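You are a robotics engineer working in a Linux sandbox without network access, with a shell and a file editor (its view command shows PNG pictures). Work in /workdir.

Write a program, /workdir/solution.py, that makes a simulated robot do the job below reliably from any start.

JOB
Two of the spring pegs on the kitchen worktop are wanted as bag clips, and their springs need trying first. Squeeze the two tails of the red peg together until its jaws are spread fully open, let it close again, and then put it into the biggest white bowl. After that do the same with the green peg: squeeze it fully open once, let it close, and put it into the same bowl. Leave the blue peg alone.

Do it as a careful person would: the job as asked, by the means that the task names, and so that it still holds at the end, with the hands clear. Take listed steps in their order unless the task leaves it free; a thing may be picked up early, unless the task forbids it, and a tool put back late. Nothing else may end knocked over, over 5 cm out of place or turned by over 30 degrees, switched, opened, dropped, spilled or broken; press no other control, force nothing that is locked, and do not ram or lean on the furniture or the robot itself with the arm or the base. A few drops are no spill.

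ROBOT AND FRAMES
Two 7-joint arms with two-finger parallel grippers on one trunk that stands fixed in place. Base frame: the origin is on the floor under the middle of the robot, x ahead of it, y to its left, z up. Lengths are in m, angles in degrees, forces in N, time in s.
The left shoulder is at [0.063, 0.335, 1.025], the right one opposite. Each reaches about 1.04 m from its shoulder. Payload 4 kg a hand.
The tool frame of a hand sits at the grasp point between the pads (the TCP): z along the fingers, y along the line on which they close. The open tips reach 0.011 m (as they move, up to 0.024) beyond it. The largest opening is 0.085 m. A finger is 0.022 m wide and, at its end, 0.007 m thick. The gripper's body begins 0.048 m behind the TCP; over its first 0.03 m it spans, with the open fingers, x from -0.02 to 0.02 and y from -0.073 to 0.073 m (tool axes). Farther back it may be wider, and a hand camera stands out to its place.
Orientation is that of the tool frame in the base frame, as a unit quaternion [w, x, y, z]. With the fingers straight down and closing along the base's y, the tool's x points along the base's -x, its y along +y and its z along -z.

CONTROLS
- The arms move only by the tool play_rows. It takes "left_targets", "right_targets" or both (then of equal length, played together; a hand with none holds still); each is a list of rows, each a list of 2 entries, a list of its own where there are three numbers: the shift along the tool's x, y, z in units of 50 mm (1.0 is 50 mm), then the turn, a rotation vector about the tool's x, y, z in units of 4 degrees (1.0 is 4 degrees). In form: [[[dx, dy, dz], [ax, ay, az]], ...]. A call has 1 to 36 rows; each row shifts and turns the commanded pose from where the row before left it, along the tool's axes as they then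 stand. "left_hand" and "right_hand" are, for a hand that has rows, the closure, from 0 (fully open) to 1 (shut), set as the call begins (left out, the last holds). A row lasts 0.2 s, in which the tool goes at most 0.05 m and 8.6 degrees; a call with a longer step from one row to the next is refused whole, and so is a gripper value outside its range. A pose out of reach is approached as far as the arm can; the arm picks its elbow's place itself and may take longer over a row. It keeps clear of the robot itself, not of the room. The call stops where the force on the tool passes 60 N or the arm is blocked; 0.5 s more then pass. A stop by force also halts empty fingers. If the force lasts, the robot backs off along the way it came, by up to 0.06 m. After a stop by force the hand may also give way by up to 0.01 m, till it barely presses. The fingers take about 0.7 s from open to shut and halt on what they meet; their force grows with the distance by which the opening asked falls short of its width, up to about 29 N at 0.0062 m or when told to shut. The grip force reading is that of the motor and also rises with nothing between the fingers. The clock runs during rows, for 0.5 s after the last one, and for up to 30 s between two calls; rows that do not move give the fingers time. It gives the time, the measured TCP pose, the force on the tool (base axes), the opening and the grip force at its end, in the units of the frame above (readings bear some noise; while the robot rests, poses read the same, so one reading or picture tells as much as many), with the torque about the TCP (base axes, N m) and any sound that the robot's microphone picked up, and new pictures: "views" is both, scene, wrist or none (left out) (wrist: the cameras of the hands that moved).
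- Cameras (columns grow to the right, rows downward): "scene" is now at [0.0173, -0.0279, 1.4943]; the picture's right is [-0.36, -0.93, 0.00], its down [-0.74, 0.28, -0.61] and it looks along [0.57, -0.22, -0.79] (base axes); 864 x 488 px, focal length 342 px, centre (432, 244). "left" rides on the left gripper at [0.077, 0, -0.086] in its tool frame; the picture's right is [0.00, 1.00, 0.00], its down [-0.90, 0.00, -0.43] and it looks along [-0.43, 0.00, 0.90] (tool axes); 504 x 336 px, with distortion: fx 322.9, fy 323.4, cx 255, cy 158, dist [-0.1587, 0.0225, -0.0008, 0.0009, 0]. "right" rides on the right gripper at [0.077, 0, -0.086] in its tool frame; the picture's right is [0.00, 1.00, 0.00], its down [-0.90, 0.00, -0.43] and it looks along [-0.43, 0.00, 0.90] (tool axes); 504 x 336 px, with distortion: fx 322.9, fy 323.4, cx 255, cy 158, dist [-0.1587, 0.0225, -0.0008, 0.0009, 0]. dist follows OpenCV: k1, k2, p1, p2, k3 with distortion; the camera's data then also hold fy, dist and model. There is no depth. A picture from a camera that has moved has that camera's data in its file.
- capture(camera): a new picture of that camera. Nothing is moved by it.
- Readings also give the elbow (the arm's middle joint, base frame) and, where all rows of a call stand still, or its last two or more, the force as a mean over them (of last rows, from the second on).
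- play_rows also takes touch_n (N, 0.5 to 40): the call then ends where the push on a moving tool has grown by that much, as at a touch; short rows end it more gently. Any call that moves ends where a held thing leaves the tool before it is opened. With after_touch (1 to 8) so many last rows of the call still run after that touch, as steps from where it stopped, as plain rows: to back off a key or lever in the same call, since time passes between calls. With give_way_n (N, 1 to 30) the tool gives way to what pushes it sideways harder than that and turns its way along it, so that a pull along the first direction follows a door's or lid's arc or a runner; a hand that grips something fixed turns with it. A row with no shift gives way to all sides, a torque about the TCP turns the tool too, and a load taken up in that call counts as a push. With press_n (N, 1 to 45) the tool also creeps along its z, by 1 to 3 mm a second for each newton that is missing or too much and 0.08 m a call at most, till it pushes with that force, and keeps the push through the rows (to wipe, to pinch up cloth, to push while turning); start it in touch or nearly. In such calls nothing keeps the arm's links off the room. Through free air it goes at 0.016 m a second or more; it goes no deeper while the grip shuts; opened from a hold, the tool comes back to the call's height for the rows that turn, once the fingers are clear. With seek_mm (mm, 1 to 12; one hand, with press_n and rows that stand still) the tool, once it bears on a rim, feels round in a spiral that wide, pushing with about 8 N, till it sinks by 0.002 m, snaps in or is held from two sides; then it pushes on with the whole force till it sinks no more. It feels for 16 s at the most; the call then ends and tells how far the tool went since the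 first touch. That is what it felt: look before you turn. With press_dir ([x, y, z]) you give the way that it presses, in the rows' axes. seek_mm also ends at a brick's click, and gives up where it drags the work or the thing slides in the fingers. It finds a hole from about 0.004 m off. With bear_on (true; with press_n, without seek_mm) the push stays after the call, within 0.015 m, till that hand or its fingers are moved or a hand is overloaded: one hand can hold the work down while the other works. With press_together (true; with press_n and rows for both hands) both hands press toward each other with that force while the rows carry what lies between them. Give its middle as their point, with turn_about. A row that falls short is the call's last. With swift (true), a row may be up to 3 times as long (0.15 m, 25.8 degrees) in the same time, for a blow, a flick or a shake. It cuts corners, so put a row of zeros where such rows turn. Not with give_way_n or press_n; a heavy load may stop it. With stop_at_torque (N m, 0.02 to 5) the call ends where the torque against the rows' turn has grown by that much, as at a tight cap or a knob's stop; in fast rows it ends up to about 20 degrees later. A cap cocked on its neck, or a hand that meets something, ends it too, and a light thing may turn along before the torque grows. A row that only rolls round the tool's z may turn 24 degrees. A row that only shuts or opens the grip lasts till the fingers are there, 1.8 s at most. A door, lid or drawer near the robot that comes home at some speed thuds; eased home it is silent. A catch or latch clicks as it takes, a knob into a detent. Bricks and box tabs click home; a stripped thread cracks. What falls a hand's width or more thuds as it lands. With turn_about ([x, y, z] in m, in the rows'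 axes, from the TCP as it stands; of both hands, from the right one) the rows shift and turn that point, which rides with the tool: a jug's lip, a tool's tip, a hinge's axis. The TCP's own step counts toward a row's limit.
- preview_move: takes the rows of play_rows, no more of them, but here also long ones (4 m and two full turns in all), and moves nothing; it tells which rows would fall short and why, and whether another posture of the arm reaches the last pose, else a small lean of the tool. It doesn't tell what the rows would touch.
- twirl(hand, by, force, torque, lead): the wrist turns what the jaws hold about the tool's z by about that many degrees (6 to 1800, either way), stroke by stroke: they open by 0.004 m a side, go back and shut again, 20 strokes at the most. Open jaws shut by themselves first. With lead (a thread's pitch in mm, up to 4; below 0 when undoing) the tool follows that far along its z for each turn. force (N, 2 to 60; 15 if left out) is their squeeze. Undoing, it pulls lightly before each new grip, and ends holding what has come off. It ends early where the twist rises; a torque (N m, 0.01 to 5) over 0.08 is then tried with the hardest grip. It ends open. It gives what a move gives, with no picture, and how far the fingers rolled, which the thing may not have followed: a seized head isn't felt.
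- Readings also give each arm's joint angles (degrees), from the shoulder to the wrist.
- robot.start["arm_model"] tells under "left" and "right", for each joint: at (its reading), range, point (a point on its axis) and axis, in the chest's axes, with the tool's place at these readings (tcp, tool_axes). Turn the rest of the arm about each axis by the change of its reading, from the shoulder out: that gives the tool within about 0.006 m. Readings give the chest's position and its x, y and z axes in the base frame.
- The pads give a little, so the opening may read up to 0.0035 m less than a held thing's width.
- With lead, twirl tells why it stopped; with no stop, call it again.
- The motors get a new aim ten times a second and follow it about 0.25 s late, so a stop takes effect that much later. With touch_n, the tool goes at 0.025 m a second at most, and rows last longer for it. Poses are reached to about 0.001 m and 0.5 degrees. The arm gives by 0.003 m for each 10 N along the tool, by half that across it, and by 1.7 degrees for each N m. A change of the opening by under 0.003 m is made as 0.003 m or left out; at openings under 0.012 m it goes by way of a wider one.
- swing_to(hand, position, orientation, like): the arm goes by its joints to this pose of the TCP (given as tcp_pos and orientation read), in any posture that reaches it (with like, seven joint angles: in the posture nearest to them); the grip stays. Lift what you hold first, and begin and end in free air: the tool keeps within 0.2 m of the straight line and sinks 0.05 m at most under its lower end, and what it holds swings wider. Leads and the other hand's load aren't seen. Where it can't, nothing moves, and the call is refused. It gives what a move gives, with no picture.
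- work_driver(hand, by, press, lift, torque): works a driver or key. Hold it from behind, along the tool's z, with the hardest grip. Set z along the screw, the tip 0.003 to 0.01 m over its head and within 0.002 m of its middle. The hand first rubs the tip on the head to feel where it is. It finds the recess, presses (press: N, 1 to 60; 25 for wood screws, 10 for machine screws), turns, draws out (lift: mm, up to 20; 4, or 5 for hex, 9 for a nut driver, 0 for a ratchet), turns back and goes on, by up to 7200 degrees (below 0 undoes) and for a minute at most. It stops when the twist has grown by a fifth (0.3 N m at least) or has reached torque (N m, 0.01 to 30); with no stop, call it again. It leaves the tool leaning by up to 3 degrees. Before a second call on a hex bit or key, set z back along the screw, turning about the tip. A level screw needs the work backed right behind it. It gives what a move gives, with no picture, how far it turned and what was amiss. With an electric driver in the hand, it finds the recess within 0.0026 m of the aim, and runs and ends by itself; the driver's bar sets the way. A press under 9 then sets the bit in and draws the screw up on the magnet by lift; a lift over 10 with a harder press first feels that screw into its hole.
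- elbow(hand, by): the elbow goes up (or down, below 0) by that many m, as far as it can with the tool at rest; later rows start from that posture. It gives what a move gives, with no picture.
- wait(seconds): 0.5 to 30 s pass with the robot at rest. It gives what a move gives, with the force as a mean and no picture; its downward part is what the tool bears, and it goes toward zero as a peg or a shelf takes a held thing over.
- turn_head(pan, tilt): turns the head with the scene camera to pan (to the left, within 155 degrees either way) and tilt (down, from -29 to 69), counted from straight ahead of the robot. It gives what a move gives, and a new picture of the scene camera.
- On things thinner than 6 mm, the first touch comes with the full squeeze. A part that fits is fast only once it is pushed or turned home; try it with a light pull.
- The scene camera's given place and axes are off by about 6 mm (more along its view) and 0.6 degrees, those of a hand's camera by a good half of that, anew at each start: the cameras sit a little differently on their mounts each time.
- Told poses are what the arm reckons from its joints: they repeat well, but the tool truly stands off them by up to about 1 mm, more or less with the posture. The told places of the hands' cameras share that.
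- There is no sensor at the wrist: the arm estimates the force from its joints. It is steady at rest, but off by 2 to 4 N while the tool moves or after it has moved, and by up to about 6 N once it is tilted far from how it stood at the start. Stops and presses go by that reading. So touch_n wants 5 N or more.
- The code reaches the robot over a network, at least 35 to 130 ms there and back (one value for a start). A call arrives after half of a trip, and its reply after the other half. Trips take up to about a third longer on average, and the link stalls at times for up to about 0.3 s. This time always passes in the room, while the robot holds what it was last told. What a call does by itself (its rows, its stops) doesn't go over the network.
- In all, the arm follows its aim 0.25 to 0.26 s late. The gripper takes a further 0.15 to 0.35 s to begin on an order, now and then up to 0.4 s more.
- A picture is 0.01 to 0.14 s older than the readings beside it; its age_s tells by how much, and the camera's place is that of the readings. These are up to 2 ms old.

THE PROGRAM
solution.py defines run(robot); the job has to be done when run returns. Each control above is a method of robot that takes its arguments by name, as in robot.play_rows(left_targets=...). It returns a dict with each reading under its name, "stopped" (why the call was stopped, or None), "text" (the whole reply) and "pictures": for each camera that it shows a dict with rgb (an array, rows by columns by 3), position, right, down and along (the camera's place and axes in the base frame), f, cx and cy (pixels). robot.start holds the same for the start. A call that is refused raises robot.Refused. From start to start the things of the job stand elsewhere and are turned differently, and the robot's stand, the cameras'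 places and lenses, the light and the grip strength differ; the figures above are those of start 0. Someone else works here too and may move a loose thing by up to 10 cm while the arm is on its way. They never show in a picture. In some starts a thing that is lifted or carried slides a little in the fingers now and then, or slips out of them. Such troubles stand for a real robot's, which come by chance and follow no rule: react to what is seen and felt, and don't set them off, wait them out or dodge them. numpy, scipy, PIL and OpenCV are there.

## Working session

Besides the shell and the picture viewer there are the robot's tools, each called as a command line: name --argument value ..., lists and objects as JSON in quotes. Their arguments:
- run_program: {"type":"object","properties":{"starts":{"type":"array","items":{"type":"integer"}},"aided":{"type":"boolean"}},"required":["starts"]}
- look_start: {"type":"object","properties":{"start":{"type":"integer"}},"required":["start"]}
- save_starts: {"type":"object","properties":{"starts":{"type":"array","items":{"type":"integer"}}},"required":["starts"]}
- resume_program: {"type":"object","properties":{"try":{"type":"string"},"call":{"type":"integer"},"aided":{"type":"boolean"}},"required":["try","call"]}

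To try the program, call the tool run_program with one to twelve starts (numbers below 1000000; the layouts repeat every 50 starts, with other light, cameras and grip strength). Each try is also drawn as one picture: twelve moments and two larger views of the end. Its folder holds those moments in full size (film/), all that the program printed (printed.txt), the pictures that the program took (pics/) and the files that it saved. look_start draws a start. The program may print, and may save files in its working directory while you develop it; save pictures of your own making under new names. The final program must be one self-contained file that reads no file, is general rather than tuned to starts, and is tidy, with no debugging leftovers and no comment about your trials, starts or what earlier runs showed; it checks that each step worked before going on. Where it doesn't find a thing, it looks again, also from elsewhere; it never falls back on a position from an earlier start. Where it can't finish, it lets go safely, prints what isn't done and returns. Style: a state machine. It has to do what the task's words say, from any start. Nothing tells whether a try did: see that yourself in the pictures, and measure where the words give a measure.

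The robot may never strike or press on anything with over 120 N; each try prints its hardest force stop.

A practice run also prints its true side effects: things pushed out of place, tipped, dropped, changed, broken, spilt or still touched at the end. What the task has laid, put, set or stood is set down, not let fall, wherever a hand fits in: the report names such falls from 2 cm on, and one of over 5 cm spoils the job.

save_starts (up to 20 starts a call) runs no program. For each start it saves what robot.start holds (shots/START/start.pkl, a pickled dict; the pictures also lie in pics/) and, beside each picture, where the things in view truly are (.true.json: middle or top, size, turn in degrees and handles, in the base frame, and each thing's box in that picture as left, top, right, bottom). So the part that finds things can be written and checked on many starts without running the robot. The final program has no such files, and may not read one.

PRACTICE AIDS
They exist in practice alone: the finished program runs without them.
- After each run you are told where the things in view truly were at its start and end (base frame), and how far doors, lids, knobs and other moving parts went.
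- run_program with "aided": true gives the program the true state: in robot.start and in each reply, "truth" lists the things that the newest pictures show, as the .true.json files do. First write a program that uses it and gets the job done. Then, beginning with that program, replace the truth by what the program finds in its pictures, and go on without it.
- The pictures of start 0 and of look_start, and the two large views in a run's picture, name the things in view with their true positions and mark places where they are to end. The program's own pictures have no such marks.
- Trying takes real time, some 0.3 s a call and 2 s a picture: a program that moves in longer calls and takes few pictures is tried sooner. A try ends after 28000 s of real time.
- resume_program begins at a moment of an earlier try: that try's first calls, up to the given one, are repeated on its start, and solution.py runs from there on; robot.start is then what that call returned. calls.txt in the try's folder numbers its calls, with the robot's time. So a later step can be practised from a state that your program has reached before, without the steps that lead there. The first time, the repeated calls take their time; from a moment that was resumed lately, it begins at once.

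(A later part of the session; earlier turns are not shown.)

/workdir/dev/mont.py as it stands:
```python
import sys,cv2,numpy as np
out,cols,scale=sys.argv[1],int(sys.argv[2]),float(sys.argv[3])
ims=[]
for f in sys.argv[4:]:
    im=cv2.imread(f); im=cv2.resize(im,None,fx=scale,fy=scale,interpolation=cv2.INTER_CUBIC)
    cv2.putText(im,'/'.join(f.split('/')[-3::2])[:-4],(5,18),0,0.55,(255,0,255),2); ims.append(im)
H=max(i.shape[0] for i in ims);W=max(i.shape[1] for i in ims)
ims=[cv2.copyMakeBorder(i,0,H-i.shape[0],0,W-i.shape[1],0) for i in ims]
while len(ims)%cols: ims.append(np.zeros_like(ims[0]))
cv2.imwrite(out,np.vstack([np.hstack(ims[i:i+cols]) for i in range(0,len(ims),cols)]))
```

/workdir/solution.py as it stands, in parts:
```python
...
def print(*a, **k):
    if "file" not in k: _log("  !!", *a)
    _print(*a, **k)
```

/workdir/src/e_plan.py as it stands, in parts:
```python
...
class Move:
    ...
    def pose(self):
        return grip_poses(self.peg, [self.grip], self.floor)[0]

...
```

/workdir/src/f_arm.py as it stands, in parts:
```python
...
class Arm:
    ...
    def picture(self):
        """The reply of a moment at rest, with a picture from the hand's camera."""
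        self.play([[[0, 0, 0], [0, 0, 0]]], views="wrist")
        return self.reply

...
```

View /workdir/runs/009_start0/film.png

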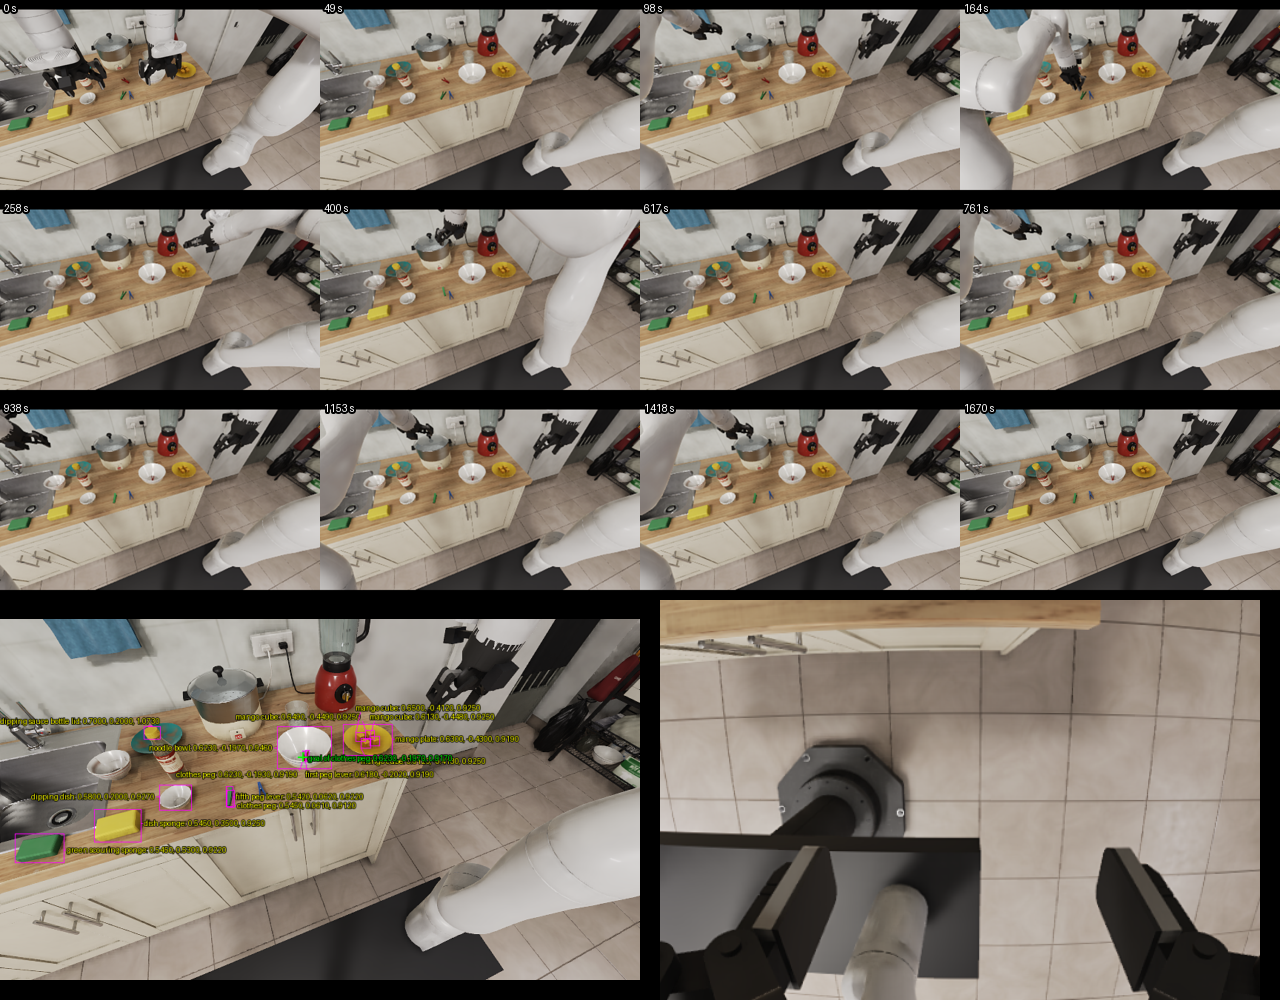

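```bash
cd /workdir && r=runs/009_start0; python3 dev/mont.py dev/a.png 3 1 $r/sur2.png $r/sur4.png $r/sur6.png $r/sur8.png $r/sur9.png $r/sur10.png $r/sur12.png $r/sur20.png $r/sq1.png; grep -v -e route -e tops $r/log.txt | tail -c +8000 | cut -c1-170 | sed -n 1,50p
```

```text
148.1 spr 0.0 fit 5.49 [0.524, 0.077, 0.936, -0.0, -0.0, -31.852]
478s approach green
  look ok=False surprise=4.7cm2 bowl [ 0.6235 -0.1985] 0.86 green (0.5516,0.0596) yaw 148.1 spr 0.0 fit 5.49 joints [-137.2, -33.9, -148.4, 67.9, -17.3, 82.7, 18.3]
486s survey green
  room True Rim(centre=array([ 0.62333557, -0.19860738]), radius=np.float64(0.0858372745702755), height=np.float64(0.06913473203543097), fit=np.float64(0.8344889322916667
520s choose green
  squeeze: left a32 t-180 p0 r0 o34 slant1.0 cl35.6 worth20.2 (0.5484,0.0562) yaw 169.3 spr 0.0 fit 5.00 [0.517, 0.062, 0.936, -0.0, -0.0, -10.662]
520s approach green
  look ok=False surprise=8.5cm2 bowl [ 0.6233 -0.1986] 0.83 green (0.5484,0.0562) yaw 169.3 spr 0.0 fit 5.00 joints [-134.7, -34.4, -146.6, 67.4, -18.6, 83.4, -3.6]
528s survey green
  room True Rim(centre=array([ 0.62320873, -0.19852216]), radius=np.float64(0.0858594617243692), height=np.float64(0.06873642045031218), fit=np.float64(0.8484277492616235
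562s choose green
  squeeze: left a32 t-180 p0 r0 o34 slant1.0 cl35.6 worth20.2 (0.5487,0.0563) yaw 169.4 spr 0.0 fit 4.96 [0.517, 0.062, 0.936, -0.0, -0.0, -10.558]
562s approach green
  look ok=False surprise=10.0cm2 bowl [ 0.6232 -0.1985] 0.85 green (0.5487,0.0563) yaw 169.4 spr 0.0 fit 4.96 joints [-135.2, -34.6, -147.3, 67.2, -18.1, 83.6, -4.1]
570s survey green
  room True Rim(centre=array([ 0.62349691, -0.19845146]), radius=np.float64(0.08595359064197301), height=np.float64(0.06821425023717446), fit=np.float64(0.832665714216821
605s choose green
  squeeze: left a32 t-180 p0 r0 o34 slant1.0 cl35.6 worth20.2 (0.5487,0.0562) yaw 168.9 spr 0.0 fit 4.95 [0.517, 0.062, 0.936, -0.0, -0.0, -11.065]
605s approach green
  look ok=False surprise=8.5cm2 bowl [ 0.6235 -0.1985] 0.83 green (0.5487,0.0562) yaw 168.9 spr 0.0 fit 4.95 joints [-135.3, -34.3, -147.7, 67.6, -17.6, 82.9, -3.9]
613s survey green
  room True Rim(centre=array([ 0.6229167 , -0.19898095]), radius=np.float64(0.08606503092646353), height=np.float64(0.0684458273666496), fit=np.float64(0.8329616161661411
648s choose green
  squeeze: left a32 t-180 p0 r0 o34 slant1.0 cl35.6 worth20.2 (0.5524,0.0596) yaw 149.0 spr 0.0 fit 5.29 [0.525, 0.076, 0.936, -0.0, -0.0, -30.965]
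648s approach green
  look ok=False surprise=8.9cm2 bowl [ 0.6229 -0.199 ] 0.83 green (0.5524,0.0596) yaw 149.0 spr 0.0 fit 5.29 joints [-136.5, -34.8, -146.6, 67.0, -18.3, 83.6, 18.1]
657s survey green
  room True Rim(centre=array([ 0.6233521 , -0.19854717]), radius=np.float64(0.08585577302890797), height=np.float64(0.06828561950206936), fit=np.float64(0.840831594756155
691s choose green
  squeeze: left a32 t-180 p0 r0 o34 slant1.0 cl35.6 worth20.2 (0.5486,0.0568) yaw 168.9 spr 0.0 fit 4.95 [0.517, 0.063, 0.936, -0.0, -0.0, -11.071]
691s approach green
  look ok=False surprise=8.2cm2 bowl [ 0.6234 -0.1985] 0.84 green (0.5486,0.0568) yaw 168.9 spr 0.0 fit 4.95 joints [-134.3, -34.4, -146.2, 67.9, -18.3, 83.0, -3.3]
698s survey green
  room True Rim(centre=array([ 0.6232857 , -0.19841266]), radius=np.float64(0.08585385506971131), height=np.float64(0.06834812065358634), fit=np.float64(0.857264927455357
736s choose green
  squeeze: left a32 t-180 p0 r0 o34 slant1.0 cl35.6 worth20.2 (0.5483,0.0565) yaw 167.9 spr 0.0 fit 4.91 [0.517, 0.063, 0.936, -0.0, -0.0, -12.09]
736s approach green
  look ok=False surprise=9.1cm2 bowl [ 0.6233 -0.1984] 0.86 green (0.5483,0.0565) yaw 167.9 spr 0.0 fit 4.91 joints [-134.7, -34.5, -146.2, 67.3, -18.5, 83.7, -2.2]
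745s survey green
  room True Rim(centre=array([ 0.62310202, -0.19852248]), radius=np.float64(0.08596217598263266), height=np.float64(0.06886664376668097), fit=np.float64(0.830960064399533
782s choose green
  squeeze: left a32 t-180 p0 r0 o34 slant1.0 cl35.6 worth20.2 (0.5526,0.0591) yaw 148.3 spr 0.0 fit 5.17 [0.525, 0.076, 0.936, -0.0, -0.0, -31.716]
782s approach green
  look ok=False surprise=9.1cm2 bowl [ 0.6231 -0.1985] 0.83 green (0.5526,0.0591) yaw 148.3 spr 0.0 fit 5.17 joints [-136.7, -34.7, -146.5, 66.9, -18.5, 83.5, 18.6]
790s survey green
  room True Rim(centre=array([ 0.62355097, -0.19862142]), radius=np.float64(0.0857139699037292), height=np.float64(0.06826910784261397), fit=np.float64(0.8488974527747435
825s choose green
  squeeze: left a32 t-180 p0 r0 o34 slant1.0 cl35.6 worth20.2 (0.5482,0.0561) yaw 169.7 spr 0.0 fit 4.93 [0.517, 0.062, 0.936, -0.0, -0.0, -10.288]
825s approach green
```

View /workdir/dev/a.png

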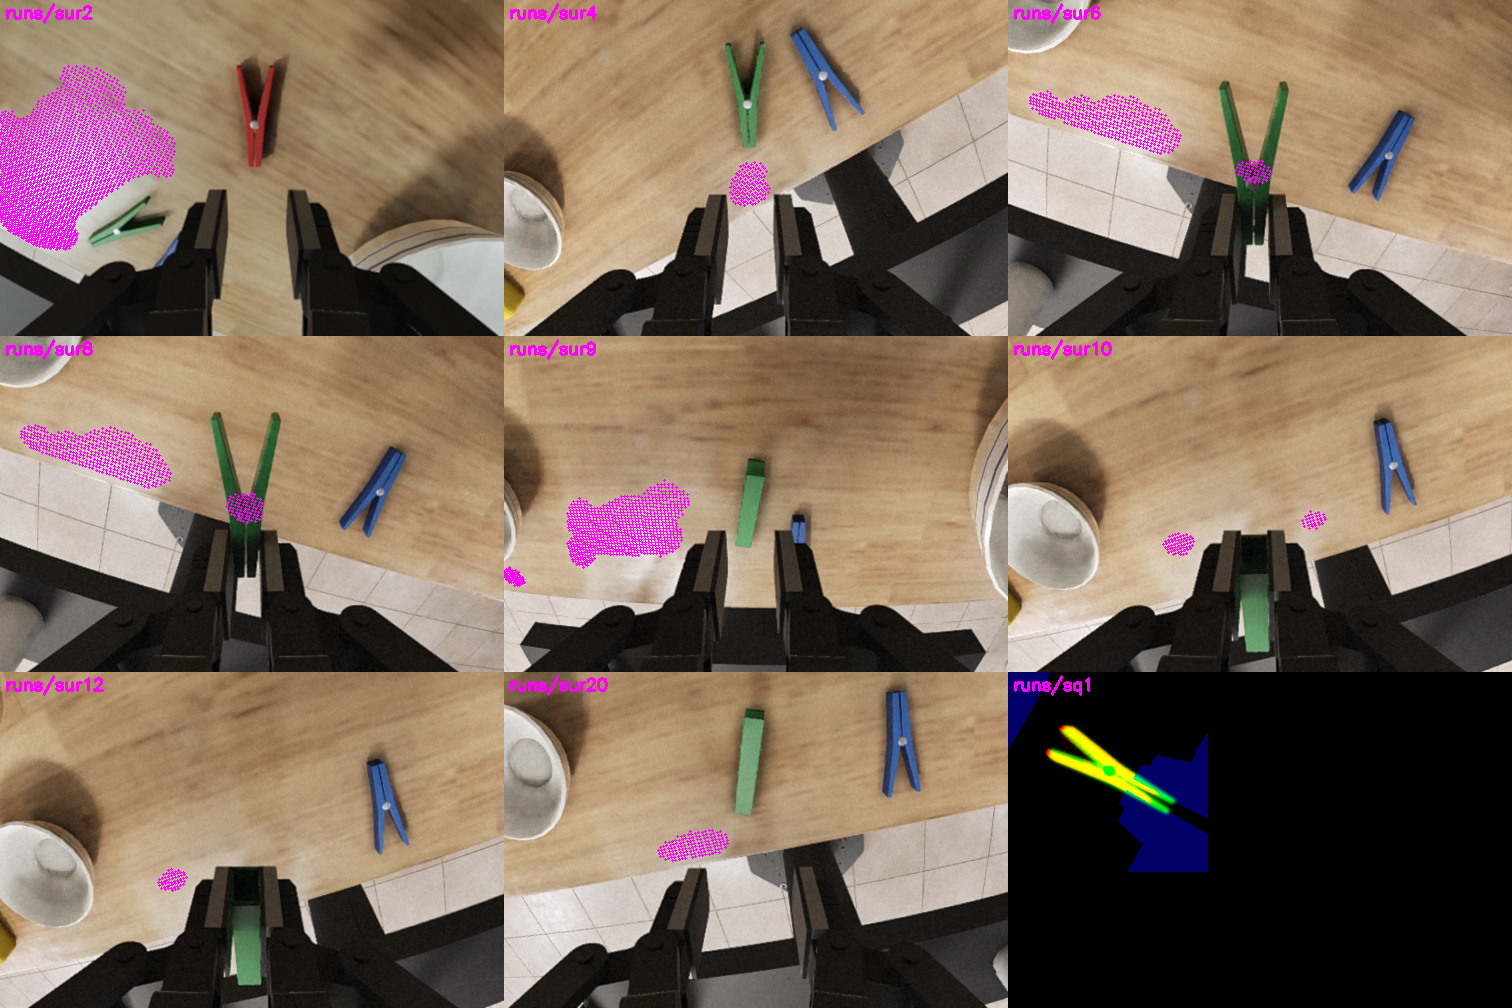

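```bash
cd /workdir && awk '{print}' runs/009_start0/calls.txt | sed -n '1,4p;128,165p' | cut -c1-260; sed -n '/^290s/,/^304s/p' runs/009_start0/log.txt | cut -c1-200
```

```text
1 6.7 s swing_to
2 13.7 s swing_to
3 15.7 s play_rows
4 17.2 s play_rows
128 287.5 s play_rows
129 290.0 s play_rows
130 290.8 s preview_move
131 292.8 s play_rows
132 293.6 s play_rows
133 293.8 s preview_move
134 295.8 s play_rows
135 300.5 s play_rows
136 301.7 s play_rows
137 304.3 s play_rows
138 304.5 s preview_move
139 309.1 s play_rows
140 311.1 s play_rows
141 312.5 s play_rows
142 314.1 s play_rows
143 316.2 s play_rows
144 317.8 s play_rows
145 319.4 s play_rows
146 321.0 s play_rows
147 323.6 s play_rows
148 326.4 s play_rows
149 327.8 s play_rows
150 329.4 s play_rows
151 331.3 s play_rows
152 332.9 s play_rows
153 334.5 s play_rows
154 335.9 s play_rows
155 339.3 s play_rows
156 343.9 s preview_move
157 349.0 s play_rows
158 349.8 s play_rows
159 351.3 s play_rows
160 354.9 s play_rows
161 356.1 s play_rows
162 358.5 s play_rows
163 359.3 s preview_move
164 360.7 s play_rows
165 361.5 s play_rows
290s put_aside green
  aside: left a-20 t0 p0 r0 o27 slant1.0 cl35.0 worth22.2 (0.5417,0.0588) yaw 20.0 spr 0.0 fit 1.00 [0.523, 0.052, 0.936, 0.0, -0.0, 20.0]
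  route [[0.52, 0.05, 1.02, 0.0, -0.0, 20.0]]
  look ok=True surprise=32.2cm2 bowl [ 0.6237 -0.1986] 0.84 green None joints [-129.9, -38.8, -134.8, 63.9, -26.6, 87.5, -30.5]
  !! Trouble: the free place is taken
294s recover green
  route [[0.54, 0.03, 1.02, -0.0, -0.0, -32.0]]
304s survey green
```

```bash
cd /workdir && cat src/a_base.py src/b_view.py src/c_pegs.py src/d_map.py src/e_plan.py src/f_arm.py > solution.py && cat >> solution.py <<'E'

def run(robot):
    print(robot.start["text"][:900])
    arm = Arm(robot, "left"); arm.picture()
    print(arm.width, arm.pose.round(3))
E
```

```text
(no output)
```

resume_program --try "009_start0" --call 135

```text
start 0: the program ran to its end; ended at 301 s after 1 calls; force stops 0; side effects: none; picture: runs/010_start0/film.png
truly, at the start (base frame, m): first peg lever middle [0.674, -0.033, 0.915], turned to -0.0 degrees (shut 0.0, open 24.0); clothes peg middle [0.67, -0.023, 0.915], turned 30.0 degrees; noodle bowl middle [0.623, -0.197, 0.946], turned 123.0 degrees; fifth peg lever middle [0.55, 0.01, 0.915], turned to -0.0 degrees (shut 0.0, open 24.0); clothes peg middle [0.557, 0.018, 0.915], turned -32.0 degrees; clothes peg middle [0.539, -0.036, 0.915], turned 180.0 degrees; fourth peg lever middle [0.541, -0.025, 0.915], turned to -0.0 degrees (shut 0.0, open 24.0); dipping dish middle [0.58, 0.2, 0.927], turned 180.0 degrees; dish sponge middle [0.545, 0.35, 0.925]; dipping sauce bottle middle [0.7, 0.2, 0.994], turned -90.0 degrees; mango cube middle [0.612, -0.413, 0.925], turned -171.0 degrees
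truly, at the end (base frame, m): first peg lever middle [0.618, -0.202, 0.919], turned to -0.0 degrees (shut 0.0, open 24.0); clothes peg middle [0.623, -0.193, 0.919], turned -19.0 degrees; noodle bowl middle [0.623, -0.197, 0.946], turned 123.0 degrees; fifth peg lever middle [0.575, 0.004, 0.922], turned to -0.0 degrees (shut 0.0, open 24.0); clothes peg middle [0.578, 0.003, 0.912], turned -8.0 degrees; fourth peg lever middle [0.541, -0.025, 0.915], turned to -0.0 degrees (shut 0.0, open 24.0); clothes peg middle [0.539, -0.036, 0.915], turned 180.0 degrees; dipping dish middle [0.58, 0.2, 0.927], turned 180.0 degrees; dipping sauce bottle middle [0.7, 0.2, 0.994], turned -90.0 degrees; dish sponge middle [0.545, 0.35, 0.925]; electric steamer middle [0.887, -0.01, 0.953], turned -90.0 degrees; steamer tier middle [0.89, -0.01, 1.033], turned -90.0 degrees; rice cup middle [0.8, -0.23, 0.953], turned -167.0 degrees; mango cube middle [0.612, -0.413, 0.925], turned -171.0 degrees; mango cube middle [0.613, -0.448, 0.925], turned -176.0 degrees; steamer lid middle [0.89, -0.01, 1.099], turned -90.0 degrees
truly, parts that move: first peg lever turns from 0 (shut) to 24 (open) degrees: -0 at the start, -0 to 24 on the way, -0 at the end; fifth peg lever turns from 0 (shut) to 24 (open) degrees: -0 at the start, -0 to -0 on the way, -0 at the end; fourth peg lever turns from 0 (shut) to 24 (open) degrees: -0 at the start, -0 to -0 on the way, -0 at the end; steamer switch slides from 0 (shut) to 2 (open) mm: -0 at the start, -0 to -0 on the way, -0 at the end
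time: 300.5
left_tcp_pos: [0.5346, 0.0259, 0.9597]
left_orientation: [-0.001, 0.96, -0.281, -0.002]
left_force: [-0.8, 0.5, 1.9]
left_torque: [-0.07, -0.07, 0.0]
left_width: 0.0
left_grip_force: 23.4
left_joint angles: [-133.8, -41.5, -147.4, 66.3, -21.4, 78.1, 16.8]
left_elbow: [0.2431, 0.1151, 1.3379]
right_tcp_pos: [0.3603, -0.4393, 1.2012]
right_orientation: [0.002, 0.996, 0.001, 0.084]
right_force: [1.1, 0.2, 1.5]
right_torque: [0.38, 0.09, 0.14]
right_width: 0.0851
right_grip_force: 0.2
right_joint angles: [-149.9, 6.1, -130.1, 82.5, 1.5, 92.3, 20.3]
right_elbow: [0.0181, -0.3362, 1.4442]
left joints allow a turn about the tool's z of: [170.0, -210.0]
chest position: [-0.0001, -0.0001, 1.0248]
chest axes: [[1.0, 0.0, 0.0], [0.0, 1.0, 0.0], [0.0, 0.0, 1.0]]
head pan, tilt: [-20.9, 52.2]
stopped in row 21 (left hand): the held thing left the tool; the commanded pose is now the measur
0.0 [ 5.340e-01  2.600e-02  9.600e-01 -2.200e-01  6.400e-02 -3.263e+01]
```

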